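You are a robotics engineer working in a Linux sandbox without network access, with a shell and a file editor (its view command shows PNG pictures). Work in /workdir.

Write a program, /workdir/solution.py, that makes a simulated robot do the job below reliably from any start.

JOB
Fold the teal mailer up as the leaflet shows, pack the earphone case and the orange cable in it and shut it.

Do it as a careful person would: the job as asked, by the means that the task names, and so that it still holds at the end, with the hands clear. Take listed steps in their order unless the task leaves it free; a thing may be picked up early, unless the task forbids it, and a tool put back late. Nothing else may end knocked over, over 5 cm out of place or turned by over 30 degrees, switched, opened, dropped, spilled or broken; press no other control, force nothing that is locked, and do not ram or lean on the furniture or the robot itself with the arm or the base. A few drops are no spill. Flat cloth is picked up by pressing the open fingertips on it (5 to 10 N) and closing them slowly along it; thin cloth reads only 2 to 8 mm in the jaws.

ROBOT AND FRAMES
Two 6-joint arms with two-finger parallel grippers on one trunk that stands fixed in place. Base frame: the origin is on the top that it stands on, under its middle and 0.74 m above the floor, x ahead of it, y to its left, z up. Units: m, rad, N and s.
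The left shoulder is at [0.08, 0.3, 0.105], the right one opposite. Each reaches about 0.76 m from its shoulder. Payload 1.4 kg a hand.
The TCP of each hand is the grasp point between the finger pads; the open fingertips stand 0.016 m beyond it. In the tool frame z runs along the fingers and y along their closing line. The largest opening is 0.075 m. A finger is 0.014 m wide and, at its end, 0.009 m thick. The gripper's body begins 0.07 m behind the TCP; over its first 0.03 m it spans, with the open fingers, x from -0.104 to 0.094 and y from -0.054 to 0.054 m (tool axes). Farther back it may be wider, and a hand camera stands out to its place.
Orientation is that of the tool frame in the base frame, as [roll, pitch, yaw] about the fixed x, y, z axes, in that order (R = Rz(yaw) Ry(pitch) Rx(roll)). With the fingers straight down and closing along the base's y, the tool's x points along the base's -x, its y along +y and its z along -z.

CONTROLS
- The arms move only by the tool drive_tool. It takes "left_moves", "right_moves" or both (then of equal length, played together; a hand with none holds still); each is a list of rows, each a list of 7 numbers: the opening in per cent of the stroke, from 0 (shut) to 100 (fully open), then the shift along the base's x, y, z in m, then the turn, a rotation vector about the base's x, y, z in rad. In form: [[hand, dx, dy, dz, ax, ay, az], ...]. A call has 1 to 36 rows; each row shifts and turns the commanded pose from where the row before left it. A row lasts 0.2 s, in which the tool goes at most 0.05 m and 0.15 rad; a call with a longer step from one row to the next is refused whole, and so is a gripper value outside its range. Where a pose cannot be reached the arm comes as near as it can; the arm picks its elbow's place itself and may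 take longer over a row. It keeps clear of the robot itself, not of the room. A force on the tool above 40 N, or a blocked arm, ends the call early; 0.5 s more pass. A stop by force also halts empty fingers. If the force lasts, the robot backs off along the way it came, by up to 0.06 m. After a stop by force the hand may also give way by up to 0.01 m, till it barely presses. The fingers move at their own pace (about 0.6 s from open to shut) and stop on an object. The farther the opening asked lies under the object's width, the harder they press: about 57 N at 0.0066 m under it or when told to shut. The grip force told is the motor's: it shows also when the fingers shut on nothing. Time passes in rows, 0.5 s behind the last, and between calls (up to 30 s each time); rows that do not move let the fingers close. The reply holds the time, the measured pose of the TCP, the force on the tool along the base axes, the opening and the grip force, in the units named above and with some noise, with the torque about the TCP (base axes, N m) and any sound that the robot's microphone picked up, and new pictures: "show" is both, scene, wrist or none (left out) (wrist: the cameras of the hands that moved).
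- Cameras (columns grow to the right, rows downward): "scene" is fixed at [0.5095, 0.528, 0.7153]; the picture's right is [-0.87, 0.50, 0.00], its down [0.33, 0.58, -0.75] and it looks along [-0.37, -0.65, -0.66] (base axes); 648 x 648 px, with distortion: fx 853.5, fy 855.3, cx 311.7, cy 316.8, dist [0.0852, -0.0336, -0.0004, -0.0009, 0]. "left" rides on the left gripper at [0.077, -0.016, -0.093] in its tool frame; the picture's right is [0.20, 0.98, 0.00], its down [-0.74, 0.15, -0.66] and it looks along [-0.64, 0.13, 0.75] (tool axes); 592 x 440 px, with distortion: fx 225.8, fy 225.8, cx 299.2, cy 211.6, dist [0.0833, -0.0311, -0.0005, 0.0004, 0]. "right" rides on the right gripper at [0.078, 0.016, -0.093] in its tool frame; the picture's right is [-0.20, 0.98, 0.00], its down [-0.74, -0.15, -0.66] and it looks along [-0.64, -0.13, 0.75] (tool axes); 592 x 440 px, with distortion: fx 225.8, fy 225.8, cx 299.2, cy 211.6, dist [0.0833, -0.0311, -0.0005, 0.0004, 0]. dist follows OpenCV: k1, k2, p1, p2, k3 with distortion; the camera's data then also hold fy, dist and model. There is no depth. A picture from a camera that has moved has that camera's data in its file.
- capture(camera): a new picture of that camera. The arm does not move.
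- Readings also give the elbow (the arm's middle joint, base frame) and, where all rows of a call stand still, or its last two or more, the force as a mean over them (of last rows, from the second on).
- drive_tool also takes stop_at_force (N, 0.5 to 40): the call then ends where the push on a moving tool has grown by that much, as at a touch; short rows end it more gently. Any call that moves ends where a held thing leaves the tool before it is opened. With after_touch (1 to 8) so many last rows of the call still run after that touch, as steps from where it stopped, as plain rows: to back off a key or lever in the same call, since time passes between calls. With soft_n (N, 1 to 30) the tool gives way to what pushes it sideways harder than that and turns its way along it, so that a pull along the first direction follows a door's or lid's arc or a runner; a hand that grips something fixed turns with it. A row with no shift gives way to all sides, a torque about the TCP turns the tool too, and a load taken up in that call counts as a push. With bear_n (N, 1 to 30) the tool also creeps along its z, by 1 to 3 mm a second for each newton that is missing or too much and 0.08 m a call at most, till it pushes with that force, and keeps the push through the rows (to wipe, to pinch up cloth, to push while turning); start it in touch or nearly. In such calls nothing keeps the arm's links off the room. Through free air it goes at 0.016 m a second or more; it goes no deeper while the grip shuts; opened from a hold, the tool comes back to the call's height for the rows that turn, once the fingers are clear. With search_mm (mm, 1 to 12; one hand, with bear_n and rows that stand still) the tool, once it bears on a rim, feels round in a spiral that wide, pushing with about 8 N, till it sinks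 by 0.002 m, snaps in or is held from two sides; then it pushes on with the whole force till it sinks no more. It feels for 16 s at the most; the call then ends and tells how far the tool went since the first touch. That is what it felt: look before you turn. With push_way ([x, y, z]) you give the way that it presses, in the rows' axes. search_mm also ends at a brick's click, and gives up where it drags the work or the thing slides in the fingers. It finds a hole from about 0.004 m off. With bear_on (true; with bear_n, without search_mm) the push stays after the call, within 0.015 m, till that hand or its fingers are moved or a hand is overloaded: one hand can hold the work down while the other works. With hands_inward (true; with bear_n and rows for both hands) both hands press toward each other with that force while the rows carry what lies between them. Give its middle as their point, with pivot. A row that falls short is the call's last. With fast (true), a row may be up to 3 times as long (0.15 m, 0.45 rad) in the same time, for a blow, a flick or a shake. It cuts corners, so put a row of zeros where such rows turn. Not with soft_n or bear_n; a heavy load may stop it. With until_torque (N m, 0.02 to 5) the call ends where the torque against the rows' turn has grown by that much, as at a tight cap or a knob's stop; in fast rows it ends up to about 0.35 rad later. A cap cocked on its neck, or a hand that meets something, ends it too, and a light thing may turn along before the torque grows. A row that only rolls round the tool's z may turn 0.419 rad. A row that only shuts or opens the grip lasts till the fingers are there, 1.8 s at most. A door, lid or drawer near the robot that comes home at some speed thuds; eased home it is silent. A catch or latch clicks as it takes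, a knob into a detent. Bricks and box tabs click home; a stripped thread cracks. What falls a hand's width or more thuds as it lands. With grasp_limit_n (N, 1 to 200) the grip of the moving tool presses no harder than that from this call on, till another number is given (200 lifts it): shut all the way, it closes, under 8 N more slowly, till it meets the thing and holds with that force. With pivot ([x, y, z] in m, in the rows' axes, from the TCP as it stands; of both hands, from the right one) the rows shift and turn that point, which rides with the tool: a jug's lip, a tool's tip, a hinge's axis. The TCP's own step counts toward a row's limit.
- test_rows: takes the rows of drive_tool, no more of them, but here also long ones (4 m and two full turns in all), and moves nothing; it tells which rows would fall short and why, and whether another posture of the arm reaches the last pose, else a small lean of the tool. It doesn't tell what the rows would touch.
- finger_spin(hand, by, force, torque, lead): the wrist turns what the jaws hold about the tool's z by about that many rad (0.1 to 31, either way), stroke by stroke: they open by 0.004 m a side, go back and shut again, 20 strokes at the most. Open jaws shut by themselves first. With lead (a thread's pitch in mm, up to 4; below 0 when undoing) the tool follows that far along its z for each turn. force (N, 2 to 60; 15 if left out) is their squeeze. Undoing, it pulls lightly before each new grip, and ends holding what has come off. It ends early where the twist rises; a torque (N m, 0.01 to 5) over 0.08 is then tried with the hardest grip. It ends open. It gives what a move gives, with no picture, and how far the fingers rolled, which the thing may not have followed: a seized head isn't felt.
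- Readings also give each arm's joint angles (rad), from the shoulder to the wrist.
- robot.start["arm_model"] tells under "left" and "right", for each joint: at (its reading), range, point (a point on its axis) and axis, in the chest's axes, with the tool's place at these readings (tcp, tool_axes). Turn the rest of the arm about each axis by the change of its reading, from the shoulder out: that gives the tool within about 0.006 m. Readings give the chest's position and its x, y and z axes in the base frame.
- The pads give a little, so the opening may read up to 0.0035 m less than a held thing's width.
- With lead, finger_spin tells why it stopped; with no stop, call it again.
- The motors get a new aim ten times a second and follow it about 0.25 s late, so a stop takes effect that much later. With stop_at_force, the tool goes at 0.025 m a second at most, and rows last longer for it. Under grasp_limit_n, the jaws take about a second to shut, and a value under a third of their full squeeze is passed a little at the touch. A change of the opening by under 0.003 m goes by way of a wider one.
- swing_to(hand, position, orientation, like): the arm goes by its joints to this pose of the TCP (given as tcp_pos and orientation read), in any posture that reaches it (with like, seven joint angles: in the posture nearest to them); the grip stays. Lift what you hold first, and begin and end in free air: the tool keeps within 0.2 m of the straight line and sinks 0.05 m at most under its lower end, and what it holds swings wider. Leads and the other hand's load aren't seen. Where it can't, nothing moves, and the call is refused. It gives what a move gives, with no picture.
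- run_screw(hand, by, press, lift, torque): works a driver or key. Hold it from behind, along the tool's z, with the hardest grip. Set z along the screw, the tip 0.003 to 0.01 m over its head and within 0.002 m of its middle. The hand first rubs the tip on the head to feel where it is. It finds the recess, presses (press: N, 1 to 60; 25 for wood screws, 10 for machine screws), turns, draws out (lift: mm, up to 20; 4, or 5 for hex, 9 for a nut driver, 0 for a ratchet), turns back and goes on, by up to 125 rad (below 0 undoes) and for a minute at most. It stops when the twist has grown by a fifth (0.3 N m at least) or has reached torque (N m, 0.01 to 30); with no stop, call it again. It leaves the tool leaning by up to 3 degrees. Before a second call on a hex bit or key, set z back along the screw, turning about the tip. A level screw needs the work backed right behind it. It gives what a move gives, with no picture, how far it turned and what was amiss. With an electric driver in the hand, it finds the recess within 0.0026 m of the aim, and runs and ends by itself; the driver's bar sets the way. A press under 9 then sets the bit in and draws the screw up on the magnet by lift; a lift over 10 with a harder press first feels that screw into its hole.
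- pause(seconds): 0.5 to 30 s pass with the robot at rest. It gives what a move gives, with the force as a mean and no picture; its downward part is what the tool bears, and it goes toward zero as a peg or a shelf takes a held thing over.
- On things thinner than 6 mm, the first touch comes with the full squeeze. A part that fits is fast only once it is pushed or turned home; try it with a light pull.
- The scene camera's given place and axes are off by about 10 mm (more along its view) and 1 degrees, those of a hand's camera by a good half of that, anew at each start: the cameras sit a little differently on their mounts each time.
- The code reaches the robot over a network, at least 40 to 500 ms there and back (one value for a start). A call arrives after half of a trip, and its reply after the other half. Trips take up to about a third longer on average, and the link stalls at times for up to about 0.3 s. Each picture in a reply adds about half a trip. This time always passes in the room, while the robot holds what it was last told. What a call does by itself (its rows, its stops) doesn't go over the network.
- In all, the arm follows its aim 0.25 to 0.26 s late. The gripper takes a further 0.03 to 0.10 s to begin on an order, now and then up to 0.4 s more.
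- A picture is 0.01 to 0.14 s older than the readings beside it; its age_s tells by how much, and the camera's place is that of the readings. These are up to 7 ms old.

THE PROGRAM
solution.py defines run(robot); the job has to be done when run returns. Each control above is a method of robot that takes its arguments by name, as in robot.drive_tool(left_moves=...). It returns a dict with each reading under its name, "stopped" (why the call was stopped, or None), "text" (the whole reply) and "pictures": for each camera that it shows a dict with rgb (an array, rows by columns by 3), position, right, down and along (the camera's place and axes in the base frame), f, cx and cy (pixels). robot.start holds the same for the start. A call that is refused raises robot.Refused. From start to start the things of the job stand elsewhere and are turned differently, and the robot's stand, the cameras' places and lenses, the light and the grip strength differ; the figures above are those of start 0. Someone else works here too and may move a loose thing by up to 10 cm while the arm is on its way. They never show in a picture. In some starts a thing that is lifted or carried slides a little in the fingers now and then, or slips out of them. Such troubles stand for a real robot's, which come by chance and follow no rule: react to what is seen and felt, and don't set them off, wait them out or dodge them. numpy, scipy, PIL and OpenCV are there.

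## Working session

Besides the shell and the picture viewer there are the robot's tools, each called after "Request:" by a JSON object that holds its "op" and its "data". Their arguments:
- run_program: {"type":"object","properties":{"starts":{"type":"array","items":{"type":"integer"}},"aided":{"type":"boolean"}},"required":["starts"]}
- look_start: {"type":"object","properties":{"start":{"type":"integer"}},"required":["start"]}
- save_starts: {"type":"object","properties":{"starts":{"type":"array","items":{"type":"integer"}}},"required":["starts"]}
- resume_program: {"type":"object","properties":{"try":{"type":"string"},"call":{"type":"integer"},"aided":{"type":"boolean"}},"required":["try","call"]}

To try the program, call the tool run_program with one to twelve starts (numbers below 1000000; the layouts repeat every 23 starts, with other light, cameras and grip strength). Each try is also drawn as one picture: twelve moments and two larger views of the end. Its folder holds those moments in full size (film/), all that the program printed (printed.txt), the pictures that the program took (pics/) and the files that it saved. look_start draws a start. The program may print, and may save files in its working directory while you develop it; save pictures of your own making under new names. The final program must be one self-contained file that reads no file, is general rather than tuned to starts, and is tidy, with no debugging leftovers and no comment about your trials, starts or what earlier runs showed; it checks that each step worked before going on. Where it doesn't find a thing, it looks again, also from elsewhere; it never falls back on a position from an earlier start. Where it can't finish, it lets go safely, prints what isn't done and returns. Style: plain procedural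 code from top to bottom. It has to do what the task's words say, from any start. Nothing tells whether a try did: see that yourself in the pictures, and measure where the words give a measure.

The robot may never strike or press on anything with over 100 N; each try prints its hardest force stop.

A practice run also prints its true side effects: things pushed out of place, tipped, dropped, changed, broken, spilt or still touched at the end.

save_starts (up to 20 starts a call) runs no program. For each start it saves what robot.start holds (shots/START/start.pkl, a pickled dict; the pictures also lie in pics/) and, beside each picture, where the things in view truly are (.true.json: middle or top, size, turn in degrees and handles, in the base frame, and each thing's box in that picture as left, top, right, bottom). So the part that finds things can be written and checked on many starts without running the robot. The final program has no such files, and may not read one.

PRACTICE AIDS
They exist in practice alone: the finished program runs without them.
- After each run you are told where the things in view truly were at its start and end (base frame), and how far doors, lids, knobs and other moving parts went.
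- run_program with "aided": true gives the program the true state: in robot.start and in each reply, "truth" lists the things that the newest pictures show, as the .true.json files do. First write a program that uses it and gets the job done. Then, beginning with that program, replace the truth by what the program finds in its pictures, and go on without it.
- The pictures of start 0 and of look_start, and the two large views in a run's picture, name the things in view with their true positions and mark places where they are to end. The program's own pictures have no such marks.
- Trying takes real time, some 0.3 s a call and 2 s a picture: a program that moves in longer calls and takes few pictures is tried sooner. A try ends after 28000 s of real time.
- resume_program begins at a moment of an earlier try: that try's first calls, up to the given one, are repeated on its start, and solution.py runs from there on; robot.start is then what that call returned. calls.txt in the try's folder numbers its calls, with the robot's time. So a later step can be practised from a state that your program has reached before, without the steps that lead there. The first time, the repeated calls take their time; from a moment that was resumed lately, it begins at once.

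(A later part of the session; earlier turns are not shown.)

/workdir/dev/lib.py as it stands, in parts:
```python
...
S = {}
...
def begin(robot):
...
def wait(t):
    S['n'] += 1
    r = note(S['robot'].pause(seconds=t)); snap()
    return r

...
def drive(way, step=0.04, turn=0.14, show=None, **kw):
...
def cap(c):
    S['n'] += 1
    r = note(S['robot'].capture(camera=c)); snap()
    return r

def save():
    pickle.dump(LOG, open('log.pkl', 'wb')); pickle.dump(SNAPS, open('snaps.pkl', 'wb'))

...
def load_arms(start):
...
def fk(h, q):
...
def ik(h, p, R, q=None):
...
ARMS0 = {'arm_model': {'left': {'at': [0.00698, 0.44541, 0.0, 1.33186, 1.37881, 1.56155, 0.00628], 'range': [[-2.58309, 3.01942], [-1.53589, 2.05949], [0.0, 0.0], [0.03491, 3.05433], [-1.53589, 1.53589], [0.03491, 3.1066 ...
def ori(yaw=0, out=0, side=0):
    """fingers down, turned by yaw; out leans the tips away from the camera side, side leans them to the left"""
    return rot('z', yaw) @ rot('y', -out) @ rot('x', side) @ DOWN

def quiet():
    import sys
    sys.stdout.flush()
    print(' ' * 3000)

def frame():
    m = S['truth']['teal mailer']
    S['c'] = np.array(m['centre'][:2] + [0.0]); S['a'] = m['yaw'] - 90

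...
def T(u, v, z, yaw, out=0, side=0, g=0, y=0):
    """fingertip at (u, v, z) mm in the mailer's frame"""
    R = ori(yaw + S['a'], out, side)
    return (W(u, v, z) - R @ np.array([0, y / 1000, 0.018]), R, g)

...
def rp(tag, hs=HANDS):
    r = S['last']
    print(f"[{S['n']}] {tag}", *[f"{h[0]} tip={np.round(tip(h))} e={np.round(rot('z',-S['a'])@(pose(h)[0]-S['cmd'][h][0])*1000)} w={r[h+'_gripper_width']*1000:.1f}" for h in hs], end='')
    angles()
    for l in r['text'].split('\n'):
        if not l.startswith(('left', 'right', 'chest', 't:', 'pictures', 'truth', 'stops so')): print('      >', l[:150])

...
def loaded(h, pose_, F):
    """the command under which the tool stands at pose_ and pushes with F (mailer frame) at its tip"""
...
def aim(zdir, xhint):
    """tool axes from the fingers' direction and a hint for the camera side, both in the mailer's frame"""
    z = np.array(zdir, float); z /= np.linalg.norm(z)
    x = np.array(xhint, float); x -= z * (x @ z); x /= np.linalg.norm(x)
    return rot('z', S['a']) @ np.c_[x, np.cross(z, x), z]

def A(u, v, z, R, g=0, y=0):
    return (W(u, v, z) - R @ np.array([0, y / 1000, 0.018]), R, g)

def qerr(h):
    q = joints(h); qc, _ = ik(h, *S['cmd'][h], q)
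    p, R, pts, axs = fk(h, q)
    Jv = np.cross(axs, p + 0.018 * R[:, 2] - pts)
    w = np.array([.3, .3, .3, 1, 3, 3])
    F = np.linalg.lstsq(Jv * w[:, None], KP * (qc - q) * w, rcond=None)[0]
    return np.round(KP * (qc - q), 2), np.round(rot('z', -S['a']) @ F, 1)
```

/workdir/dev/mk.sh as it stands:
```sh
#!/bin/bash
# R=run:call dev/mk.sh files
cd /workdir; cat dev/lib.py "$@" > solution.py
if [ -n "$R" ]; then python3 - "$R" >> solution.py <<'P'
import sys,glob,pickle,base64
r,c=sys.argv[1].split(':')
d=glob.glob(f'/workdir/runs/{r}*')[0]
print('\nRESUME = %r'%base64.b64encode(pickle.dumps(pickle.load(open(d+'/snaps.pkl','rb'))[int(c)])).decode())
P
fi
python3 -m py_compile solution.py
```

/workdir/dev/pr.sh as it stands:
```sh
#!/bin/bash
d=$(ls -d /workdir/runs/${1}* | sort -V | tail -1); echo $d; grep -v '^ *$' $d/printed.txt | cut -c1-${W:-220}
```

```bash
cd /workdir; python3 - <<'P' >> dev/lib.py
import pickle,numpy as np
L,x=pickle.load(open('dev/spheres.pkl','rb'))
print('\nSPH = np.array(%s)'%np.c_[L,np.round(x,3)].tolist())
print('''
def link_frames(h, q):
    p, R, pts, axs = fk(h, q); s = 1 if h == 'left' else -1
    def F(o, z, y):
        z = z / np.linalg.norm(z); y = y - z * (y @ z); y /= np.linalg.norm(y); return np.c_[np.cross(y, z), y * s, z, o]
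    return np.array([F(pts[1], pts[2] - pts[1], axs[1]), F(pts[2], pts[3] - pts[2], axs[1]), F(pts[3], axs[4] * np.sign(axs[4] @ np.cross(axs[1], pts[4] - pts[3])), axs[1]), np.c_[R[:, 0], R[:, 1] * s, R[:, 2], p]])

def spheres(h, q):
    F = link_frames(h, q)[SPH[:, 0].astype(int)]
    return np.einsum('kij,kj->ki', F[..., :3], SPH[:, 1:4]) + F[..., 3]

def self_gap(q, g=None):
    a, b = spheres('left', q['left']), spheres('right', q['right'])
    d = np.linalg.norm(a[:, None] - b, axis=-1) - SPH[:, 4][:, None] - SPH[:, 4]
    i = np.unravel_index(d.argmin(), d.shape)
    return d.min() - 0.004, 'L%d-R%d' % i

def gap(l, r):
    (ql, ml), (qr, mr) = ik('left', *l[:2]), ik('right', *r[:2])
    g = self_gap({'left': ql, 'right': qr})
    return round(g[0] * 1000), g[1], round(ml, 2), round(mr, 2)''')
P
cat dev/e4.py; cat runs/013_start10/printed.txt | grep -v '^ *$' | cut -c1-200 | head -40; tail -30 runs/013_start10/solution.py | cut -c1-200
cat > /tmp/t.py <<'P'
import sys; sys.path.insert(0,'/workdir/dev')
from lib import *
load_arms(ARMS0); S['c']=np.array([.33,0,0]); S['a']=0
R=aim([-0.1,-0.35,-0.93],[-1,0,0])
for r in [(15,-45,0,15,0),(0,-45,0,45,15),(0,-45,0,45,25),(0,-30,0,90,25)]:
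    print(r,[gap(A(u,50,z,R),T(*r)) for u,z in [(124,-10),(90,20),(50,36),(10,36)]])
P
python3 /tmp/t.py
```

```text
def fw(): return S['truth']['front wall']['now']

def run(robot):
    begin(robot)
    drive([{'left':T(140,85,60,-80,10,0,100,37)}]); rp('up')
    for pre,step,side in [(20,0.01,-6),(20,0.01,-15),(35,0.02,-10),(20,0.01,-30)]:
        print('---',pre,step,side)
        L=lambda u,z:T(u,80,z,-90,5,side,100,37)
        drive([{'left':L(135,25)},{'left':L(135,-3),'step':0.008},{'left':L(118-pre,-3),'step':0.01}]); rp('in',['left']); print(S['last']['left_wrist_force'])
        drive([{'left':L(118-pre,20)}],step=step); rp('lift',['left'])
        if fw()>8: break
    cap('left')
    drive([{'left':L(90,36)}],step=0.01); rp('lift',['left'])
    if fw()>8:
      side=0
      L=lambda u,z:T(u,80,z,-40,5,side,0,0)
      drive([{'left':L(140,70)},{'left':L(140,20)},{'left':L(100,20)},{'left':L(90,36)}],step=0.02); rp('lift',['left'])
      for u in [66,120,45,120,28,120]:
        drive([{'left':L(u,36)}],step=0.01); rp('push',['left'])
        if u==120:
            wait(3); rp('wait',['left'])
    cap('left')
    save(); quiet()
[7] down l tip=[ 38. 172.  49.] e=[-2.  2. -1.] w=0.1 r tip=[ 15. -46.  -1.] e=[ 1.  6. 39.] w=74.5     [0.33, 0.0, 0.002] 91.0 0 
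(array([ 0.25,  6.28,  3.01, -0.63,  0.35,  0.07]), array([  0.1,  -0.1, -16.8]))
(array([ 0.2495,  1.6309, -0.0535,  1.9518,  0.797 ,  0.1272]), -9)
REACH ['left hand out of reach, approached as far as the arm can: row 7 (row 7: joint 4 at its end (1 is at the shoulder); short by 0.012 m and 0.105 rad)']
STOPPED None
[8] under l tip=[106. 114.  36.] e=[0. 0. 0.] w=0.1 r tip=[ 15. -46.  -1.] e=[ 1.  6. 39.] w=74.5     [0.33, 0.0, 0.002] 91.0 0 
REACH ['left hand out of reach, approached as far as the arm can: row 2 (row 2: joint 4 at its end (1 is at the shoulder); short by 0.009 m and 0.052 rad)']
STOPPED None
[9] lift l tip=[106. 108.  29.] e=[0. 0. 0.] w=0.1     [0.33, 0.0, 0.002] 91.0 0 
        F [ 0.07  0.09 -0.26  0.02 -0.    0.  ] [ 0. -0.  0.]
REACH ['left hand out of reach, approached as far as the arm can: row 2 (row 2: joint 4 at its end (1 is at the shoulder); short by 0.009 m and 0.052 rad)']
STOPPED None
[10] lift l tip=[105. 102.  21.] e=[0. 0. 0.] w=0.1     [0.33, 0.0, 0.002] 91.0 0 
        F [ 0.06  0.08 -0.06 -0.   -0.01  0.01] [-0.  -0.1 -0.1]
REACH ['left hand out of reach, approached as far as the arm can: row 2 (row 2: joint 4 at its end (1 is at the shoulder); short by 0.008 m and 0.052 rad)']
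STOPPED None
[11] lift l tip=[103.  95.  13.] e=[0. 0. 0.] w=0.1     [0.33, 0.0, 0.002] 91.0 0 
        F [-0.    0.04 -0.07  0.02 -0.   -0.  ] [-0.  0.  0.]
REACH ['left hand out of reach, approached as far as the arm can: row 1 (row 1: joint 4 at its end (1 is at the shoulder); short by 0.005 m and 0.035 rad)']
STOPPED None
[12] lift l tip=[103.  91.  14.] e=[0. 0. 0.] w=0.1     [0.33, 0.0, 0.002] 91.0 0 
        F [-0.01 -0.    0.01 -0.01  0.01  0.01] [ 0. -0. -0.]
REACH ['left hand out of reach, approached as far as the arm can: row 1 (row 1: joint 4 at its end (1 is at the shoulder); short by 0.005 m and 0.035 rad)']
STOPPED None
[13] lift l tip=[101.  85.  15.] e=[0. 0. 0.] w=0.1     [0.33, 0.0, 0.002] 91.0 0 
        F [ 0.    0.28 -0.56  0.04  0.    0.  ] [0.  0.1 0.1]
REACH ['left hand out of reach, approached as far as the arm can: row 2 (row 2: joint 4 at its end (1 is at the shoulder); short by 0.008 m and 0.052 rad)']
STOPPED None
[14] lift l tip=[94. 79. 15.] e=[0. 0. 0.] w=0.1     [0.33, 0.0, 0.002] 91.0 0 
        F [-0.02  0.23 -0.3   0.01  0.   -0.  ] [ 0.  -0.  -0.1]
    q = joints(h); qc, _ = ik(h, *S['cmd'][h], q)
    p, R, pts, axs = fk(h, q)
    Jv = np.cross(axs, p + 0.018 * R[:, 2] - pts)
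    w = np.array([.3, .3, .3, 1, 3, 3])
    F = np.linalg.lstsq(Jv * w[:, None], KP * (qc - q) * w, rcond=None)[0]
    return np.round(KP * (qc - q), 2), np.round(rot('z', -S['a']) @ F, 1)

def fw(): return S['truth']['front wall']['now']

def run(robot):
    begin(robot)
    H=T(15,-45,3,15,0,0,100)
    drive([{'right':T(15,-45,20,15,0,0,100)},{'right':H,'step':0.008},{'right':loaded('right',H,[0,0,-18]),'step':0.008}]); rp('down'); print(qerr('right'))
    R=aim([-0.45,-0.6,-0.66],[-1,0,0.3])
    print(ik('left',*A(130,60,-20,R)[:2]))
    L=lambda u,v,z:A(u,v,z,R)
    drive([{'left':L(150,80,30)},{'left':L(135,50,-25),'step':0.02}]); rp('under')
    def F(): print('        F',*qerr('left'))
    for u,z in [(120,-25),(110,-20),(105,-10),(100,5),(92,20),(80,32)]:
        drive([{'left':L(u,50,z)}],step=0.01); rp('lift',['left']); F()
    cap('left')
    if fw()>20:
      for u in [65,115,50,115,35,100,20,90,5,80]:
        drive([{'left':L(u,50,36)}],step=0.01); rp('push',['left']); F()
        if u==100:
            wait(10); rp('wait',['left'])
    cap('left')
    save(); quiet()

RESUME = 'gASVlRgAAAAAAAB9lCiMA2NtZJR9lCiMBGxlZnSUjBZudW1weS5fY29yZS5tdWx0aWFycmF5lIwMX3JlY29uc3RydWN0lJOUjAVudW1weZSMB25kYXJyYXmUk5RLAIWUQwFilIeUUpQoSwFLA4WUaAeMBWR0eXBllJOUjAJmOJSJiIeUUpQoSwOMATyUTk
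(15, -45, 0, 15, 0) [(28, 'L4-R5', np.float64(0.33), np.float64(0.44)), (6, 'L10-R6', np.float64(0.38), np.float64(0.44)), (-13, 'L10-R6', np.float64(0.45), np.float64(0.44)), (-1, 'L6-R5', np.float64(0.54), np.float64(0.44))]
(0, -45, 0, 45, 15) [(27, 'L16-R11', np.float64(0.33), np.float64(0.84)), (34, 'L16-R11', np.float64(0.38), np.float64(0.84)), (30, 'L10-R6', np.float64(0.45), np.float64(0.84)), (11, 'L10-R6', np.float64(0.54), np.float64(0.84))]
(0, -45, 0, 45, 25) [(49, 'L16-R11', np.float64(0.33), np.float64(1.0)), (43, 'L16-R11', np.float64(0.38), np.float64(1.0)), (59, 'L16-R11', np.float64(0.45), np.float64(1.0)), (38, 'L10-R11', np.float64(0.54), np.float64(1.0))]
(0, -30, 0, 90, 25) [(62, 'L16-R13', np.float64(0.33), np.float64(0.91)), (49, 'L16-R11', np.float64(0.38), np.float64(0.91)), (40, 'L10-R6', np.float64(0.45), np.float64(0.91)), (26, 'L10-R6', np.float64(0.54), np.float64(0.91))]
```

```bash
cd /workdir; cat > dev/e7.py <<'P'

def fw(): return S['truth']['front wall']['now']

def run(robot):
    begin(robot)
    H=T(-15,-35,1,45,25,0,100)
    drive([{'right':T(-15,-35,25,45,25,0,100)},{'right':H,'step':0.008},{'right':loaded('right',H,[0,0,-18]),'step':0.008}]); rp('down'); print(qerr('right'))
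    R=aim([-0.1,-0.35,-0.93],[-1,0,0])
    L=lambda u,v,z:A(u,v,z,R)
    drive([{'left':L(130,120,25)},{'left':L(140,55,20)},{'left':L(135,55,-18),'step':0.02}]); rp('under')
    def F(): print('        F',*qerr('left'))
    for u,z in [(120,-18),(108,-15),(105,-5),(100,8),(92,20),(80,32)]:
        drive([{'left':L(u,55,z)}],step=0.01); rp('lift',['left']); F()
    cap('left')
    if fw()>20 or 'DRY' in globals():
      for u in [65,115,50,115,35,100,20,90,5,80]:
        drive([{'left':L(u,60,36)}],step=0.01); rp('push',['left']); F()
        if u==100:
            wait(10); rp('wait',['left'])
    cap('left'); cap('scene')
    save(); quiet()
P
R=011:6 dev/mk.sh dev/e7.py; python3 dev/dry.py 10
```

```text
dry ok
```

Request:
{"op": "resume_program", "data": {"try": "011_start10", "call": 6, "aided": true}}

```text
start 10: the program ran to its end; ended at 24 s after 11 calls; force stops 0; side effects: parcel is still touched; picture: runs/017_start10/film.png
truly, at the start (base frame, m): teal mailer middle [0.232, -0.033, 0.002], turned 95.0 degrees; earphone case middle [0.114, 0.174, 0.01], turned 78.0 degrees; teal mailer inside top [0.228, -0.034, 0.003], turned 95.0 degrees; orange cable middle [0.206, -0.419, 0.009], turned -145.0 degrees; yellow cloth middle [0.181, -0.615, 0.006]; teal mailer right front ear middle [0.308, 0.089, 0.002], turned to -0.0 degrees (shut 90.0, open 0.0); teal mailer right inner wall middle [0.215, 0.16, 0.002], turned to 0.0 degrees (shut 90.0, open 0.0); teal mailer right wall top middle [0.218, 0.126, 0.002], turned to 0.0 degrees (shut 90.0, open 0.0); teal mailer right outer wall middle [0.221, 0.091, 0.002], turned to -0.0 degrees (shut 90.0, open 0.0); teal mailer left inner wall middle [0.248, -0.227, 0.002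], turned to 0.0 degrees (shut 90.0, open 0.0); blue towel middle [-0.093, -0.617, 0.01]; teal mailer left wall top middle [0.245, -0.193, 0.002], turned to 0.0 degrees (shut 90.0, open 0.0); teal mailer front wall middle [0.319, -0.026, 0.002], turned to 0.0 degrees (shut 90.0, open 0.0); teal mailer right back ear middle [0.135, 0.074, 0.002], turned to 0.0 degrees (shut 90.0, open 0.0); teal mailer left outer wall middle [0.242, -0.158, 0.002], turned to -0.0 degrees (shut 90.0, open 0.0); teal mailer left back ear middle [0.155, -0.155, 0.002], turned to 0.0 degrees (shut 90.0, open 0.0)
truly, at the end (base frame, m): teal mailer middle [0.33, 0.0, 0.002], turned 91.0 degrees; earphone case middle [0.114, 0.174, 0.01], turned 78.0 degrees; teal mailer inside top [0.326, 0.0, 0.003], turned 91.0 degrees; orange cable middle [0.206, -0.419, 0.009], turned -145.0 degrees; teal mailer right front ear middle [0.415, 0.116, 0.002], turned to 0.0 degrees (shut 90.0, open 0.0); teal mailer front wall middle [0.417, 0.001, 0.002], turned to 0.7 degrees (shut 90.0, open 0.0); teal mailer left outer wall middle [0.331, -0.125, 0.002], turned to 0.0 degrees (shut 90.0, open 0.0); teal mailer back wall middle [0.241, -0.001, 0.002], turned to 0.0 degrees (shut 90.0, open 0.0); teal mailer left back ear middle [0.244, -0.116, 0.002], turned to 0.0 degrees (shut 90.0, open 0.0); teal mailer left wall top middle [0.331, -0.16, 0.002], turned to 0.0 degrees (shut 90.0, open 0.0); teal mailer right outer wall middle [0.328, 0.125, 0.002], turned to 0.0 degrees (shut 90.0, open 0.0); teal mailer left front ear middle [0.418, -0.114, 0.002], turned to 0.0 degrees (shut 90.0, open 0.0); teal mailer right wall top middle [0.328, 0.16, 0.002], turned to 0.1 degrees (shut 90.0, open 0.0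); teal mailer left inner wall middle [0.332, -0.194, 0.002], turned to 0.0 degrees (shut 90.0, open 0.0); teal mailer right inner wall middle [0.328, 0.194, 0.002], turned to 0.0 degrees (shut 90.0, open 0.0); teal mailer lid middle [0.155, -0.002, 0.002], turned to 0.1 degrees (shut 90.0, open 0.0)
truly, parts that move: teal mailer right front ear turns from 90 (shut) to 0 (open) degrees: -0 at the start, -0 to -0 on the way, 0 at the end; teal mailer right inner wall turns from 90 (shut) to 0 (open) degrees: 0 at the start, 0 to 0 on the way, 0 at the end; teal mailer right wall top turns from 90 (shut) to 0 (open) degrees: 0 at the start, 0 to 0.1 on the way, 0.1 at the end; teal mailer right outer wall turns from 90 (shut) to 0 (open) degrees: -0 at the start, -0 to -0 on the way, 0 at the end; teal mailer left inner wall turns from 90 (shut) to 0 (open) degrees: 0 at the start, 0 to 0 on the way, 0 at the end; teal mailer left wall top turns from 90 (shut) to 0 (open) degrees: 0 at the start, 0 to 0 on the way, 0 at the end; teal mailer front wall turns from 90 (shut) to 0 (open) degrees: 0 at the start, 0 to 6.3 on the way, 0.7 at the end; teal mailer right back ear turns from 90 (shut) to 0 (open) degrees: 0 at the start, 0 to 0.3 on the way, 0.3 at the end
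```

```bash
cd /workdir; dev/pr.sh
```

```text
/workdir/runs/017_start10
[7] down l tip=[ 38. 172.  49.] e=[-2.  2. -1.] w=0.1 r tip=[-18. -37.   5.] e=[42. 43. 48.] w=74.6     [0.33, 0.0, 0.002] 91.0 0 
(array([0.18, 7.28, 5.7 , 1.03, 0.07, 0.03]), array([  1.4,   1.1, -21.5]))
[8] under l tip=[134.  55. -22.] e=[-1.  0. -4.] w=0.1 r tip=[-18. -37.   5.] e=[42. 43. 48.] w=74.6     [0.33, 0.0, 0.002] 91.0 0 
[9] lift l tip=[125.  56. -21.] e=[ 5.  1. -3.] w=0.1     [0.33, 0.0, 0.002] 91.0 0 
        F [ 0.43 -0.85  0.81  0.09  0.02  0.05] [-0.3  0.3  0.4]
[10] lift l tip=[125.  56. -19.] e=[16.  1. -4.] w=0.1     [0.33, 0.0, 0.002] 91.0 0 fw=2
        F [ 0.97 -0.9   0.95  0.48 -0.12  0.05] [-1.9  0.5  1. ]
[11] lift l tip=[124.  56. -13.] e=[18.  2. -8.] w=0.1     [0.33, 0.0, 0.002] 91.0 0 fw=6
        F [ 1.01 -1.33  0.48  0.63 -0.17  0.06] [-2.2  0.9  2.3]
[12] lift l tip=[124.  57.  -1.] e=[22.  2. -8.] w=0.1     [0.33, 0.0, 0.002] 91.0 0 fw=6
        F [ 1.27 -0.96  0.16  0.83 -0.24  0.09] [-3.   0.7  2.2]
[13] lift l tip=[98. 56. 16.] e=[ 5.  1. -4.] w=0.1     [0.33, 0.0, 0.002] 91.0 0 fw=1
        F [ 0.23 -0.69  0.37  0.15 -0.13  0.07] [-0.6 -0.1  1. ]
[14] lift l tip=[84. 58. 27.] e=[ 3.  3. -5.] w=0.1     [0.33, 0.0, 0.002] 91.0 0 fw=1
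        F [ 0.3  -0.7   0.04  0.09 -0.13  0.07] [-0.3 -0.2  1.2]
```

```bash
cd /workdir; cat > dev/e8.py <<'P'

def an(n): return S['truth'][n]['now']

def run(robot):
    begin(robot)
    def F(): print('        F',qerr('left')[1])
    drive([{'left':T(0,250,50,0,5,-10,100,37)}])
    for side,pre in [(-8,12),(-20,12),(-35,12),(-50,12),(-3,12)]:
        print('---',side,pre)
        L=lambda v,z:T(0,v,z,0,3,side,100,37)
        drive([{'left':L(245,25)},{'left':L(245,-2),'step':0.008},{'left':L(225-pre,-2),'step':0.01}]); rp('in',['left']); F()
        if side==-20: cap('left')
        for z in (6,12,20):
            drive([{'left':L(225-pre,z)}],step=0.01); rp('lift',['left']); F()
        drive([{'left':L(245,25)}])
    save(); quiet()
P
R=017:7 dev/mk.sh dev/e8.py; python3 dev/dry.py 10
```

```text
dry ok
```

Request:
{"op": "resume_program", "data": {"try": "017_start10", "call": 7, "aided": true}}

```text
start 10: the program ran to its end; ended at 46 s after 27 calls; force stops 0; side effects: parcel is still touched; picture: runs/018_start10/film.png
truly, at the start (base frame, m): teal mailer middle [0.232, -0.033, 0.002], turned 95.0 degrees; earphone case middle [0.114, 0.174, 0.01], turned 78.0 degrees; teal mailer inside top [0.228, -0.034, 0.003], turned 95.0 degrees; orange cable middle [0.206, -0.419, 0.009], turned -145.0 degrees; yellow cloth middle [0.181, -0.615, 0.006]; teal mailer right front ear middle [0.308, 0.089, 0.002], turned to -0.0 degrees (shut 90.0, open 0.0); teal mailer right inner wall middle [0.215, 0.16, 0.002], turned to 0.0 degrees (shut 90.0, open 0.0); teal mailer right wall top middle [0.218, 0.126, 0.002], turned to 0.0 degrees (shut 90.0, open 0.0); teal mailer right outer wall middle [0.221, 0.091, 0.002], turned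 to -0.0 degrees (shut 90.0, open 0.0); teal mailer left inner wall middle [0.248, -0.227, 0.002], turned to 0.0 degrees (shut 90.0, open 0.0); blue towel middle [-0.093, -0.617, 0.01]; teal mailer left wall top middle [0.245, -0.193, 0.002], turned to 0.0 degrees (shut 90.0, open 0.0); teal mailer front wall middle [0.319, -0.026, 0.002], turned to 0.0 degrees (shut 90.0, open 0.0); teal mailer right back ear middle [0.135, 0.074, 0.002], turned to 0.0 degrees (shut 90.0, open 0.0); teal mailer left outer wall middle [0.242, -0.158, 0.002], turned to -0.0 degrees (shut 90.0, open 0.0); teal mailer left back ear middle [0.155, -0.155, 0.002], turned to 0.0 degrees (shut 90.0, open 0.0)
truly, at the end (base frame, m): teal mailer middle [0.33, 0.0, 0.002], turned 91.0 degrees; earphone case middle [0.114, 0.174, 0.01], turned 78.0 degrees; teal mailer inside top [0.326, 0.0, 0.003], turned 91.0 degrees; orange cable middle [0.206, -0.419, 0.009], turned -145.0 degrees; teal mailer right inner wall middle [0.328, 0.194, 0.002], turned to 0.4 degrees (shut 90.0, open 0.0); teal mailer right wall top middle [0.328, 0.16, 0.002], turned to 0.6 degrees (shut 90.0, open 0.0); teal mailer left outer wall middle [0.331, -0.125, 0.002], turned to 0.0 degrees (shut 90.0, open 0.0); teal mailer back wall middle [0.242, -0.001, 0.002], turned to 0.0 degrees (shut 90.0, open 0.0); teal mailer right outer wall middle [0.329, 0.125, 0.002], turned to 0.0 degrees (shut 90.0, open 0.0); teal mailer left back ear middle [0.244, -0.116, 0.002], turned to 0.0 degrees (shut 90.0, open 0.0); teal mailer left wall top middle [0.331, -0.16, 0.002], turned to 0.0 degrees (shut 90.0, open 0.0); teal mailer front wall middle [0.418, 0.001, 0.002], turned to -0.0 degrees (shut 90.0, open 0.0); teal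 mailer left front ear middle [0.418, -0.114, 0.002], turned to 0.0 degrees (shut 90.0, open 0.0); teal mailer right back ear middle [0.242, 0.114, 0.002], turned to 0.3 degrees (shut 90.0, open 0.0); teal mailer right front ear middle [0.415, 0.116, 0.002], turned to 0.0 degrees (shut 90.0, open 0.0); teal mailer left inner wall middle [0.332, -0.194, 0.002], turned to 0.0 degrees (shut 90.0, open 0.0)
truly, parts that move: teal mailer right front ear turns from 90 (shut) to 0 (open) degrees: -0 at the start, -0 to -0 on the way, 0 at the end; teal mailer right inner wall turns from 90 (shut) to 0 (open) degrees: 0 at the start, 0 to 0.4 on the way, 0.4 at the end; teal mailer right wall top turns from 90 (shut) to 0 (open) degrees: 0 at the start, 0 to 0.6 on the way, 0.6 at the end; teal mailer right outer wall turns from 90 (shut) to 0 (open) degrees: -0 at the start, -0 to -0 on the way, 0 at the end; teal mailer left inner wall turns from 90 (shut) to 0 (open) degrees: 0 at the start, 0 to 0 on the way, 0 at the end; teal mailer left wall top turns from 90 (shut) to 0 (open) degrees: 0 at the start, 0 to 0 on the way, 0 at the end; teal mailer front wall turns from 90 (shut) to 0 (open) degrees: 0 at the start, 0 to 0 on the way, -0 at the end; teal mailer right back ear turns from 90 (shut) to 0 (open) degrees: 0 at the start, 0 to 0.3 on the way, 0.3 at the end
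```

```bash
cd /workdir; dev/pr.sh
```

```text
/workdir/runs/018_start10
--- -8 12
[9] in l tip=[ -3. 186.   3.] e=[-3.  9. -0.] w=75.3     [0.33, 0.0, 0.002] 91.0 0 
        F [-0.  -2.1 -0.5]
[10] lift l tip=[ -1. 182.   8.] e=[-0.  6. -3.] w=75.3     [0.33, 0.0, 0.002] 91.0 0 
        F [-0.1 -1.   1.2]
[11] lift l tip=[  0. 181.  13.] e=[ 1.  5. -4.] w=75.3     [0.33, 0.0, 0.002] 91.0 0 
        F [-0.2 -0.7  2. ]
[12] lift l tip=[ -0. 179.  21.] e=[-0.  3. -4.] w=75.3     [0.33, 0.0, 0.002] 91.0 0 
        F [-0.2 -0.3  2.5]
--- -20 12
[14] in l tip=[ -2. 200.  10.] e=[-1. 21. -0.] w=75.3     [0.33, 0.0, 0.002] 91.0 0 
        F [ 0.2 -6.1 -3.8]
[16] lift l tip=[ -2. 184.  17.] e=[-2.  5. -2.] w=75.3     [0.33, 0.0, 0.002] 91.0 0 
        F [ 0.2 -1.4 -0.6]
[17] lift l tip=[ -1. 183.  20.] e=[-0.  5. -4.] w=75.3     [0.33, 0.0, 0.002] 91.0 0 
        F [ 0.  -0.2  1.9]
[18] lift l tip=[ -1. 182.  27.] e=[-1.  3. -5.] w=75.3     [0.33, 0.0, 0.002] 91.0 0 
        F [-0.   0.2  2.5]
--- -35 12
[20] in l tip=[ -1. 210.  21.] e=[-0. 26.  3.] w=75.3     [0.33, 0.0, 0.002] 91.0 0 
        F [  1.3 -12.2  -9.9]
[21] lift l tip=[ -8. 189.  28.] e=[-6.  6.  1.] w=75.3     [0.33, 0.0, 0.002] 91.0 0 
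        F [ 1.2 -3.9 -2.6]
[22] lift l tip=[ -4. 186.  30.] e=[-3.  3. -3.] w=75.3     [0.33, 0.0, 0.002] 91.0 0 
        F [ 0.4 -0.5  0.8]
[23] lift l tip=[ -2. 185.  35.] e=[-1.  2. -6.] w=75.3     [0.33, 0.0, 0.002] 91.0 0 
        F [-0.   0.8  2.5]
--- -50 12
[25] in l tip=[  1. 213.  33.] e=[ 2. 23.  8.] w=75.2     [0.33, 0.0, 0.002] 91.0 0 
        F [  2.6 -18.1 -13.1]
[26] lift l tip=[ -2. 193.  40.] e=[-1.  3.  6.] w=75.3     [0.33, 0.0, 0.002] 91.0 0 
        F [ 1.  -5.9 -4.2]
[27] lift l tip=[ -2. 193.  39.] e=[-0.  3. -1.] w=75.3     [0.33, 0.0, 0.002] 91.0 0 
        F [ 0.2 -1.7 -0.6]
[28] lift l tip=[ -4. 191.  43.] e=[-2.  2. -6.] w=75.3     [0.33, 0.0, 0.002] 91.0 0 
        F [0.3 1.2 2. ]
--- -3 12
[30] in l tip=[ -1. 187.   0.] e=[-1. 10.  1.] w=75.3     [0.33, 0.0, 0.002] 91.0 0 rwt=1
        F [-0.  -1.7 -1.2]
[31] lift l tip=[ -2. 181.   5.] e=[-2.  4. -2.] w=75.3     [0.33, 0.0, 0.002] 91.0 0 rwt=1
        F [-0.  -0.8  1.4]
[32] lift l tip=[ -1. 180.   9.] e=[-1.  4. -5.] w=75.3     [0.33, 0.0, 0.002] 91.0 0 rwt=1
        F [-0.2 -0.4  3.2]
[33] lift l tip=[  0. 179.  17.] e=[ 0.  3. -4.] w=75.3     [0.33, 0.0, 0.002] 91.0 0 rwt=1
        F [-0.2 -0.3  2.8]
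```

```bash
cd /workdir; cat > dev/e8.py <<'P'

def run(robot):
    begin(robot)
    def F(): print('        F',qerr('left')[1])
    R=aim([0,-0.77,-0.64],[-1,0,0])
    L=lambda v,z:A(90,v,z,R)
    drive([{'left':L(180,50)},{'left':L(175,-18)},{'left':L(125,-18),'step':0.02}]); rp('under',['left']); F()
    cap('left')
    for v,z in [(125,-5),(122,5),(150,-15),(118,15),(150,-15),(110,25),(150,0),(95,30),(150,10),(80,30),(140,25),(65,28),(140,25),(55,18),(55,8),(130,40)]:
        drive([{'left':L(v,z)}],step=0.01); rp('move',['left']); F()
    wait(20); rp('wait',['left'])
    cap('left')
    save(); quiet()
P
R=017:7 dev/mk.sh dev/e8.py; python3 dev/dry.py 10
```

```text
dry ok
```

Request:
{"op": "resume_program", "data": {"try": "017_start10", "call": 7, "aided": true}}

```text
start 10: the program ran to its end; ended at 67 s after 20 calls; force stops 0; side effects: parcel is still touched; picture: runs/019_start10/film.png
truly, at the start (base frame, m): teal mailer middle [0.232, -0.033, 0.002], turned 95.0 degrees; earphone case middle [0.114, 0.174, 0.01], turned 78.0 degrees; teal mailer inside top [0.228, -0.034, 0.003], turned 95.0 degrees; orange cable middle [0.206, -0.419, 0.009], turned -145.0 degrees; yellow cloth middle [0.181, -0.615, 0.006]; teal mailer right front ear middle [0.308, 0.089, 0.002], turned to -0.0 degrees (shut 90.0, open 0.0); teal mailer right inner wall middle [0.215, 0.16, 0.002], turned to 0.0 degrees (shut 90.0, open 0.0); teal mailer right wall top middle [0.218, 0.126, 0.002], turned to 0.0 degrees (shut 90.0, open 0.0); teal mailer right outer wall middle [0.221, 0.091, 0.002], turned to -0.0 degrees (shut 90.0, open 0.0); teal mailer left inner wall middle [0.248, -0.227, 0.002], turned to 0.0 degrees (shut 90.0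, open 0.0); blue towel middle [-0.093, -0.617, 0.01]; teal mailer left wall top middle [0.245, -0.193, 0.002], turned to 0.0 degrees (shut 90.0, open 0.0); teal mailer front wall middle [0.319, -0.026, 0.002], turned to 0.0 degrees (shut 90.0, open 0.0); teal mailer right back ear middle [0.135, 0.074, 0.002], turned to 0.0 degrees (shut 90.0, open 0.0); teal mailer left outer wall middle [0.242, -0.158, 0.002], turned to -0.0 degrees (shut 90.0, open 0.0); teal mailer left back ear middle [0.155, -0.155, 0.002], turned to 0.0 degrees (shut 90.0, open 0.0)
truly, at the end (base frame, m): teal mailer middle [0.331, -0.001, 0.002], turned 90.0 degrees; earphone case middle [0.114, 0.174, 0.01], turned 78.0 degrees; teal mailer inside top [0.327, -0.001, 0.003], turned 90.0 degrees; orange cable middle [0.206, -0.419, 0.009], turned -145.0 degrees; teal mailer right front ear middle [0.418, 0.09, 0.026], turned to 88.4 degrees (shut 90.0, open 0.0); teal mailer left outer wall middle [0.331, -0.126, 0.002], turned to 0.0 degrees (shut 90.0, open 0.0); teal mailer back wall middle [0.243, -0.001, 0.002], turned to 0.0 degrees (shut 90.0, open 0.0); teal mailer left back ear middle [0.244, -0.116, 0.002], turned to 0.0 degrees (shut 90.0, open 0.0); teal mailer right wall top middle [0.331, 0.159, 0.002], turned to 0.1 degrees (shut 90.0, open 0.0); teal mailer right outer wall middle [0.331, 0.124, 0.002], turned to 0.0 degrees (shut 90.0, open 0.0); teal mailer right inner wall middle [0.331, 0.194, 0.002], turned to 0.0 degrees (shut 90.0, open 0.0); teal mailer left wall top middle [0.331, -0.16, 0.002], turned to 0.0 degrees (shut 90.0, open 0.0); teal mailer front wall middle [0.418, -0.001, 0.001], turned to -1.6 degrees (shut 90.0, open 0.0); teal mailer left front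 ear middle [0.417, -0.116, 0.001], turned to 0.0 degrees (shut 90.0, open 0.0); teal mailer left inner wall middle [0.331, -0.195, 0.002], turned to 0.0 degrees (shut 90.0, open 0.0); teal mailer lid middle [0.156, 0.0, 0.002], turned to 0.0 degrees (shut 90.0, open 0.0)
truly, parts that move: teal mailer right front ear turns from 90 (shut) to 0 (open) degrees: -0 at the start, -0 to 172 on the way, 88.4 at the end; teal mailer right inner wall turns from 90 (shut) to 0 (open) degrees: 0 at the start, 0 to 0 on the way, 0 at the end; teal mailer right wall top turns from 90 (shut) to 0 (open) degrees: 0 at the start, 0 to 0.1 on the way, 0.1 at the end; teal mailer right outer wall turns from 90 (shut) to 0 (open) degrees: -0 at the start, -0 to -0 on the way, 0 at the end; teal mailer left inner wall turns from 90 (shut) to 0 (open) degrees: 0 at the start, 0 to 0 on the way, 0 at the end; teal mailer left wall top turns from 90 (shut) to 0 (open) degrees: 0 at the start, 0 to 0 on the way, 0 at the end; teal mailer front wall turns from 90 (shut) to 0 (open) degrees: 0 at the start, -2.4 to 1.3 on the way, -1.6 at the end; teal mailer right back ear turns from 90 (shut) to 0 (open) degrees: 0 at the start, 0 to 0.3 on the way, 0.3 at the end
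```

```bash
cd /workdir; dev/pr.sh; FLIP=1 python3 dev/sheet.py '*left'
```

```text
/workdir/runs/019_start10
[8] under l tip=[ 89. 127. -22.] e=[-1.  2. -4.] w=0.1     [0.33, 0.0, 0.002] 91.0 0 rfe=1
        F [0.2 0.  0.4]
[10] move l tip=[ 89. 127. -11.] e=[-1.  2. -6.] w=0.1     [0.33, 0.0, 0.002] 91.0 0 fw=1 rfe=11
        F [0.1 1.  1.2]
[11] move l tip=[ 89. 125.  -3.] e=[-1.  3. -8.] w=0.1     [0.33, 0.0, 0.002] 91.0 0 fw=1 rfe=20
        F [0.2 0.7 1.2]
[12] move l tip=[ 90. 150. -15.] e=[ 0. -0. -0.] w=0.1     [0.33, 0.0, 0.002] 91.0 0 fw=1 rfe=6
        F [-0.1  0.   0.3]
[13] move l tip=[ 89. 133.   4.] e=[ -1.  14. -10.] w=0.1     [0.33, 0.0, 0.002] 90.0 0 rfe=19
        F [ 0.9 -3.9 -0.2]
[14] move l tip=[ 91. 150. -14.] e=[ 1. -0.  1.] w=0.1     [0.33, 0.0, 0.002] 90.0 0 rfe=6
        F [-0.  -0.7 -0.1]
[15] move l tip=[ 91. 124.  19.] e=[ 1. 13. -5.] w=0.1     [0.331, -0.001, 0.002] 90.0 0 fw=-2 rfe=39
        F [ 0.6 -4.7 -1.2]
[16] move l tip=[ 92. 150.   1.] e=[ 1. -1.  1.] w=0.1     [0.331, -0.001, 0.002] 90.0 0 rfe=16
        F [-0.2 -0.   0.4]
[17] move l tip=[90. 99. 26.] e=[-0.  4. -4.] w=0.1     [0.331, -0.001, 0.002] 90.0 0 fw=-2 rfe=78
        F [ 0.2 -1.1  0.4]
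[18] move l tip=[ 90. 150.   9.] e=[-0. -0. -1.] w=0.1     [0.331, -0.001, 0.002] 90.0 0 rfe=37
        F [ 0.1 -0.   0.3]
[19] move l tip=[89. 86. 23.] e=[-1.  6. -7.] w=0.1     [0.331, -0.001, 0.002] 90.0 0 rfe=106
        F [ 0.5 -1.4  0.3]
[20] move l tip=[ 91. 140.  26.] e=[ 1. -0.  1.] w=0.1     [0.331, -0.001, 0.002] 90.0 0 rfe=52
        F [-0.1 -0.3 -0.1]
[21] move l tip=[91. 70. 24.] e=[ 1.  5. -3.] w=0.1     [0.331, -0.001, 0.002] 90.0 0 rfe=131
        F [ 0.3 -1.9 -0.1]
[22] move l tip=[ 91. 140.  27.] e=[ 1. -0.  2.] w=0.1     [0.331, -0.001, 0.002] 90.0 0 rfe=66
        F [-0.2 -0.3 -0.1]
[23] move l tip=[92. 63. 17.] e=[ 2.  8. -1.] w=0.1     [0.331, -0.001, 0.002] 90.0 0 fw=-1 rfe=157
        F [ 0.5 -4.1 -1.3]
[24] move l tip=[92. 61. 11.] e=[2. 5. 3.] w=0.1     [0.331, -0.001, 0.002] 90.0 0 fw=-2 rfe=172
        F [ 0.2 -3.8 -1.7]
[25] move l tip=[ 91. 130.  36.] e=[ 1. -0. -4.] w=0.1     [0.331, -0.001, 0.002] 90.0 0 fw=-2 rfe=88
        F [-0.3  1.   1.1]
[26] wait l tip=[ 91. 129.  37.] e=[ 1. -1. -3.] w=0.1     [0.331, -0.001, 0.002] 90.0 0 fw=-2 rfe=88
/workdir/runs/019_start10 2 (1184, 440)
```

```bash
cd /workdir; ls runs/019_start10/film; cat dev/e3.py | head -30; cat dev/top.py; python3 - <<'P'
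import pickle,json
for s in range(23):
    c=pickle.load(open(f'/workdir/shots/{s}/start.pkl','rb'))['pictures']['scene']
    print(s,[round(float(x),2) for x in c['position']],end='; ')
P
```

```text
00_10s.png
01_19s.png
02_19s.png
03_25s.png
04_30s.png
05_30s.png
06_36s.png
07_36s.png
08_43s.png
09_67s.png
10_67s.png
11_67s.png

def run(robot):
    begin(robot); frame()
    drive([{'right':(np.array([0.35,-0.4,0.12]),ori(-20),0)}])
    drive([{'left':T(140,60,60,-20,10),'right':T(60,-120,60,45,20)}]); rp('up')
    drive([{'right':T(20,-75,30,45,20)}]); rp('up')
    drive([{'left':T(140,60,-1,0,0),'right':T(20,-75,-15,45,20)}],step=0.02,show='scene'); rp('down')
    for u in [130,120,110]:
        drive([{'left':T(u,60,-1,0,0)}],step=0.005); rp('in',['left'])
    for u,z in [(108,4),(106,10),(103,20),(98,30),(90,36)]:
        drive([{'left':T(u,60,z,0,0)}],step=0.005,show='scene' if z in (10,36) else None); rp('lift',['left'])
    for u in [66,110,45,110,25,110,5,110]:
        drive([{'left':T(u,60,36,0,0)}],step=0.01); rp('push',['left'])
        if u==110:
            note(robot.pause(seconds=3)); rp('wait',['left'])
    cap('left')
    save(); quiet()
import json,pickle,numpy as np,cv2
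from PIL import Image
def proj(cam,P):
    d=P-cam['position']; x=d@cam['right']/(d@cam['along']); y=d@cam['down']/(d@cam['along'])
    k1,k2,p1,p2,k3=cam['dist']; r=x*x+y*y; g=1+k1*r+k2*r*r+k3*r**3
    return np.stack([cam['f']*(x*g+2*p1*x*y+p2*(r+2*x*x))+cam['cx'],cam['fy']*(y*g+p1*(r+2*y*y)+2*p2*x*y)+cam['cy']],-1)
out=[]
for s in [16,6]:
    cam=pickle.load(open(f'shots/{s}/start.pkl','rb'))['pictures']['scene']
    X,Y=np.meshgrid(np.arange(-0.2,0.45,0.001),np.arange(-0.75,0.5,0.001),indexing='ij')
    uv=proj(cam,np.stack([X,Y,0*X],-1)).astype(np.float32)
    im=cv2.remap(cam['rgb'],uv[...,0],uv[...,1],cv2.INTER_CUBIC)
    for x in np.arange(-0.2,0.45,0.1): cv2.line(im,(0,int((x+.2)*1000)),(2000,int((x+.2)*1000)),(255,255,0)); cv2.putText(im,f'{x:.1f}',(0,int((x+.2)*1000)),0,.5,(255,0,0))
    for y in np.arange(-0.7,0.5,0.1): cv2.line(im,(int((y+.75)*1000),0),(int((y+.75)*1000),2000),(255,255,0));cv2.putText(im,f'{y:.1f}',(int((y+.75)*1000),15),0,.5,(255,0,0))
    out.append(im)
Image.fromarray(np.vstack(out)).save('/tmp/t.png')
0 [0.51, 0.53, 0.72]; 1 [0.7, -0.39, 0.73]; 2 [0.58, 0.32, 0.86]; 3 [0.47, 0.33, 0.91]; 4 [0.62, 0.46, 0.73]; 5 [1.02, 0.91, 1.19]; 6 [0.57, 0.34, 0.84]; 7 [0.57, 0.29, 0.91]; 8 [0.67, 0.25, 0.86]; 9 [0.79, 1.03, 1.19]; 10 [0.67, 0.37, 0.76]; 11 [0.54, 0.3, 0.89]; 12 [0.53, 0.46, 0.78]; 13 [0.89, 0.87, 1.32]; 14 [0.76, 0.95, 1.32]; 15 [0.58, 0.63, 1.16]; 16 [0.67, -0.23, 1.34]; 17 [0.46, 0.81, 1.0]; 18 [0.56, 0.42, 0.8]; 19 [1.02, 0.9, 1.17]; 20 [0.72, 0.9, 1.37]; 21 [0.76, 0.46, 1.14]; 22 [0.5, 0.36, 0.91]; 
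```

View /workdir/runs/019_start10/film.png

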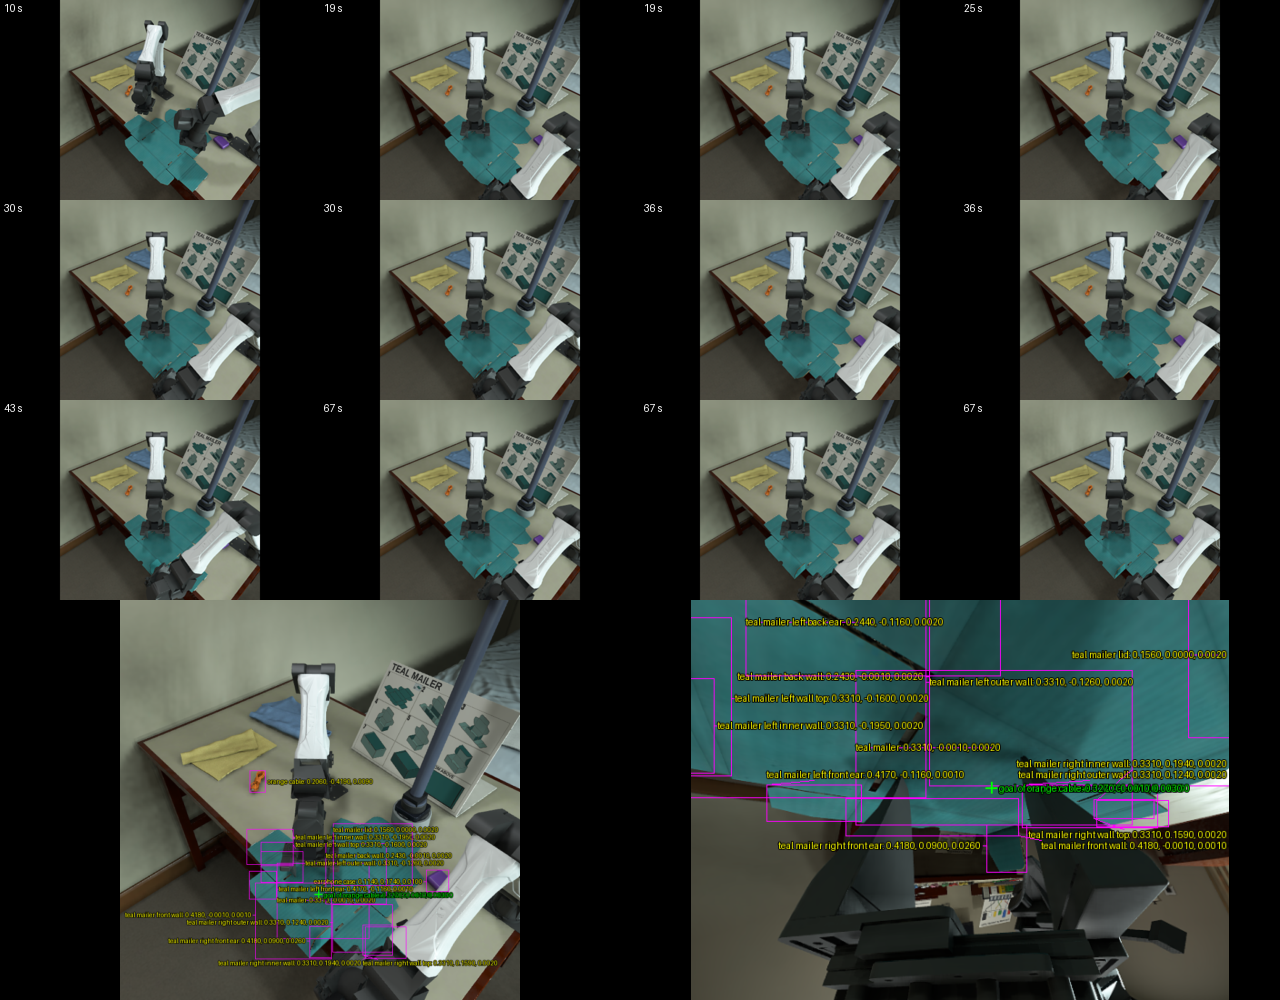

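```bash
cd /workdir; sed -n '/^def run/,$p' runs/011_start10/solution.py | cut -c1-220; python3 - <<'P'
import json,pickle
for s in range(23):
    T=json.load(open(f'/workdir/shots/{s}/pics/000_scene.true.json'))['things']
    d={t['name']:t for t in T}
    f=lambda n:(d[n]['centre'][:2],d[n].get('yaw')) if n in d else None
    print(s,f('teal mailer'),f('earphone case'),f('orange cable'))
T=json.load(open(f'/workdir/shots/16/pics/000_scene.true.json'))['things']
for t in T: print({k:v for k,v in t.items() if k in('name','size')},end=' ')
P
```

```text
def run(robot):
    begin(robot); frame()
    drive([{'right':(np.array([0.35,-0.4,0.12]),ori(-20),0)}])
    drive([{'left':T(30,150,60,-40,0),'right':T(30,-150,60,10,0)},{'left':T(-72,155,30,-60,0),'right':T(-72,-155,30,30,0)}]); rp('up')
    drive([{'left':T(-72,155,-4,-60,0),'right':T(-72,-155,-4,30,0)}],step=0.008); rp('down')
    S['c']=np.array([0.335,0.0,0]); S['a']=0
    drive([{'left':T(-58,150,-4,-50,0),'right':T(-58,-150,-4,35,0)}],step=0.01); rp('push')
    drive([{'left':T(-70,155,50,-50,10),'right':T(-70,-155,50,35,10)}],step=0.02); frame()
    drive([{'left':T(40,170,50,-50,20),'right':T(0,-80,20,45,25)}]); rp('up')
    drive([{'right':T(0,-80,-30,45,25)}],step=0.008); rp('down')
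    L=lambda u,v,z,a=35:(lambda R:(W(u,v,z)-R[:,2]*0.018,R,0))(rot([-1,0.6,0],a)@ori(-30,10))
    drive([{'left':L(150,70,30)},{'left':L(140,60,-20),'step':0.02}],show='both'); rp('under')
    for u,z in [(125,-20),(115,-15),(105,0),(95,15),(80,30)]:
        drive([{'left':L(u,60,z)}],step=0.01); rp('lift',['left']); print(S['last']['left_wrist_force'])
    cap('left')
    if fw()>8:
      for u in [62,120,45,120,28,120,10,120]:
        drive([{'left':L(u,60,36)}],step=0.01); rp('push',['left']); print(S['last']['left_wrist_force'])
        if u==120:
            wait(3); rp('wait',['left'])
    cap('left')
    save(); quiet()
0 ([0.174, -0.049], 110.0) ([0.202, 0.185], 103.0) ([0.159, -0.437], -174.0)
1 ([0.215, 0.088], 58.0) ([0.202, 0.36], 111.0) None
2 ([0.172, -0.02], 127.0) ([0.153, 0.23], 104.0) ([0.181, -0.431], -164.0)
3 ([0.227, -0.077], 86.0) ([0.152, 0.198], 94.0) ([0.21, -0.423], -168.0)
4 ([0.212, -0.09], 70.0) ([0.141, 0.194], 129.0) ([0.242, -0.416], -162.0)
5 ([0.24, -0.095], 106.0) ([0.168, 0.185], 120.0) ([0.144, -0.433], 154.0)
6 ([0.208, -0.114], 101.0) ([0.165, 0.182], 92.0) ([0.152, -0.439], 156.0)
7 ([0.171, -0.112], 116.0) ([0.153, 0.225], 95.0) ([0.188, -0.385], 154.0)
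8 ([0.185, -0.133], 81.0) ([0.196, 0.221], 85.0) ([0.142, -0.425], -155.0)
9 ([0.25, -0.163], 95.0) ([0.128, 0.187], 129.0) ([0.155, -0.442], 168.0)
10 ([0.232, -0.033], 95.0) ([0.114, 0.174], 78.0) ([0.206, -0.419], -145.0)
11 ([0.231, -0.186], 55.0) ([0.147, 0.177], 77.0) ([0.149, -0.448], -159.0)
12 ([0.22, -0.061], 79.0) ([0.196, 0.227], 74.0) ([0.254, -0.411], -178.0)
13 ([0.227, -0.117], 98.0) ([0.14, 0.186], 88.0) ([0.196, -0.425], -176.0)
14 ([0.239, -0.132], 124.0) ([0.205, 0.201], 113.0) ([0.211, -0.439], -172.0)
15 ([0.247, 0.07], 121.0) ([0.208, 0.341], 81.0) ([0.255, -0.263], 170.0)
16 ([0.182, -0.076], 77.0) ([0.148, 0.215], 98.0) ([0.228, -0.438], 178.0)
17 ([0.151, -0.102], 113.0) ([0.151, 0.207], 90.0) ([0.187, -0.385], 162.0)
18 ([0.192, -0.151], 69.0) None ([0.213, -0.431], -179.0)
19 ([0.257, -0.153], 69.0) ([0.131, 0.174], 73.0) ([0.136, -0.447], -179.0)
20 ([0.191, -0.044], 64.0) ([0.157, 0.198], 109.0) ([0.184, -0.409], 170.0)
21 ([0.245, -0.119], 109.0) ([0.174, 0.173], 111.0) ([0.136, -0.423], 153.0)
22 ([0.205, -0.06], 91.0) ([0.115, 0.187], 81.0) ([0.161, -0.43], 148.0)
{'name': 'teal mailer', 'size': [0.186, 0.113, 0.003]} {'name': 'earphone case', 'size': [0.062, 0.046, 0.02]} {'name': 'teal mailer inside', 'size': [0.142, 0.086]} {'name': 'orange cable', 'size': [0.102, 0.029, 0.019]} {'name': 'yellow cloth'} {'name': 'teal mailer right inner wall'} {'name': 'blue towel'} {'name': 'teal mailer right wall top'} {'name': 'teal mailer left inner wall'} {'name': 'teal mailer right front ear'} {'name': 'teal mailer right outer wall'} {'name': 'teal mailer left wall top'} {'name': 'teal mailer left front ear'} {'name': 'teal mailer left outer wall'} {'name': 'teal mailer right back ear'} {'name': 'teal mailer left back ear'} 
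```

```bash
cd /workdir; cat > dev/p1.py <<'P'

def run(robot):
    begin(robot); frame()
    drive([{'right':(np.array([0.35,-0.35,0.12]),ori(-10),0),'left':(np.array([0.35,0.3,0.12]),ori(0),0)}])
    drive([{'left':T(30,150,60,-40,0),'right':T(30,-150,60,10,0)},{'left':T(-72,155,30,-60,0),'right':T(-72,-155,30,40,0)}]); rp('up')
    drive([{'left':T(-72,155,-4,-60,0),'right':T(-72,-155,-4,40,0)}],step=0.008); rp('down')
    S['c']=np.array([0.362,0.0,0]); S['a']=0
    drive([{'left':T(-58,150,-4,-50,0),'right':T(-58,-150,-4,50,0)}],step=0.01); rp('push')
    drive([{'left':T(-70,155,50,-50,10),'right':T(-70,-155,50,50,10)}],step=0.02); frame()
    drive([{'left':T(0,300,120,-20,10,0,100),'right':T(0,-300,120,20,10,0,100)}]); cap('scene')
    for u,v in [(-60,-110),(70,-110),(60,0),(-90,-40)]:
        drive([{'right':T(u,v,130,0,0 if u<0 else 10,0,100)}]); wait(1); cap('right')
    drive([{'right':T(0,-300,120,20,10,0,100)}]); rp('end')
    save(); quiet()
P
dev/mk.sh dev/p1.py; python3 dev/dry.py 16
```

```text
dry okDRY call 6 right margin -0.01 row 7 [-0.79 -0.72  2.21  1.54  1.43 -0.91]
DRY call 8 right margin -0.08 row 1 [ 0.13 -0.79  2.22  1.61  1.58  0.15]
DRY call 20 right margin -0.08 row 4 [ 0.14 -0.82  2.23  1.61  1.58  0.11]
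```

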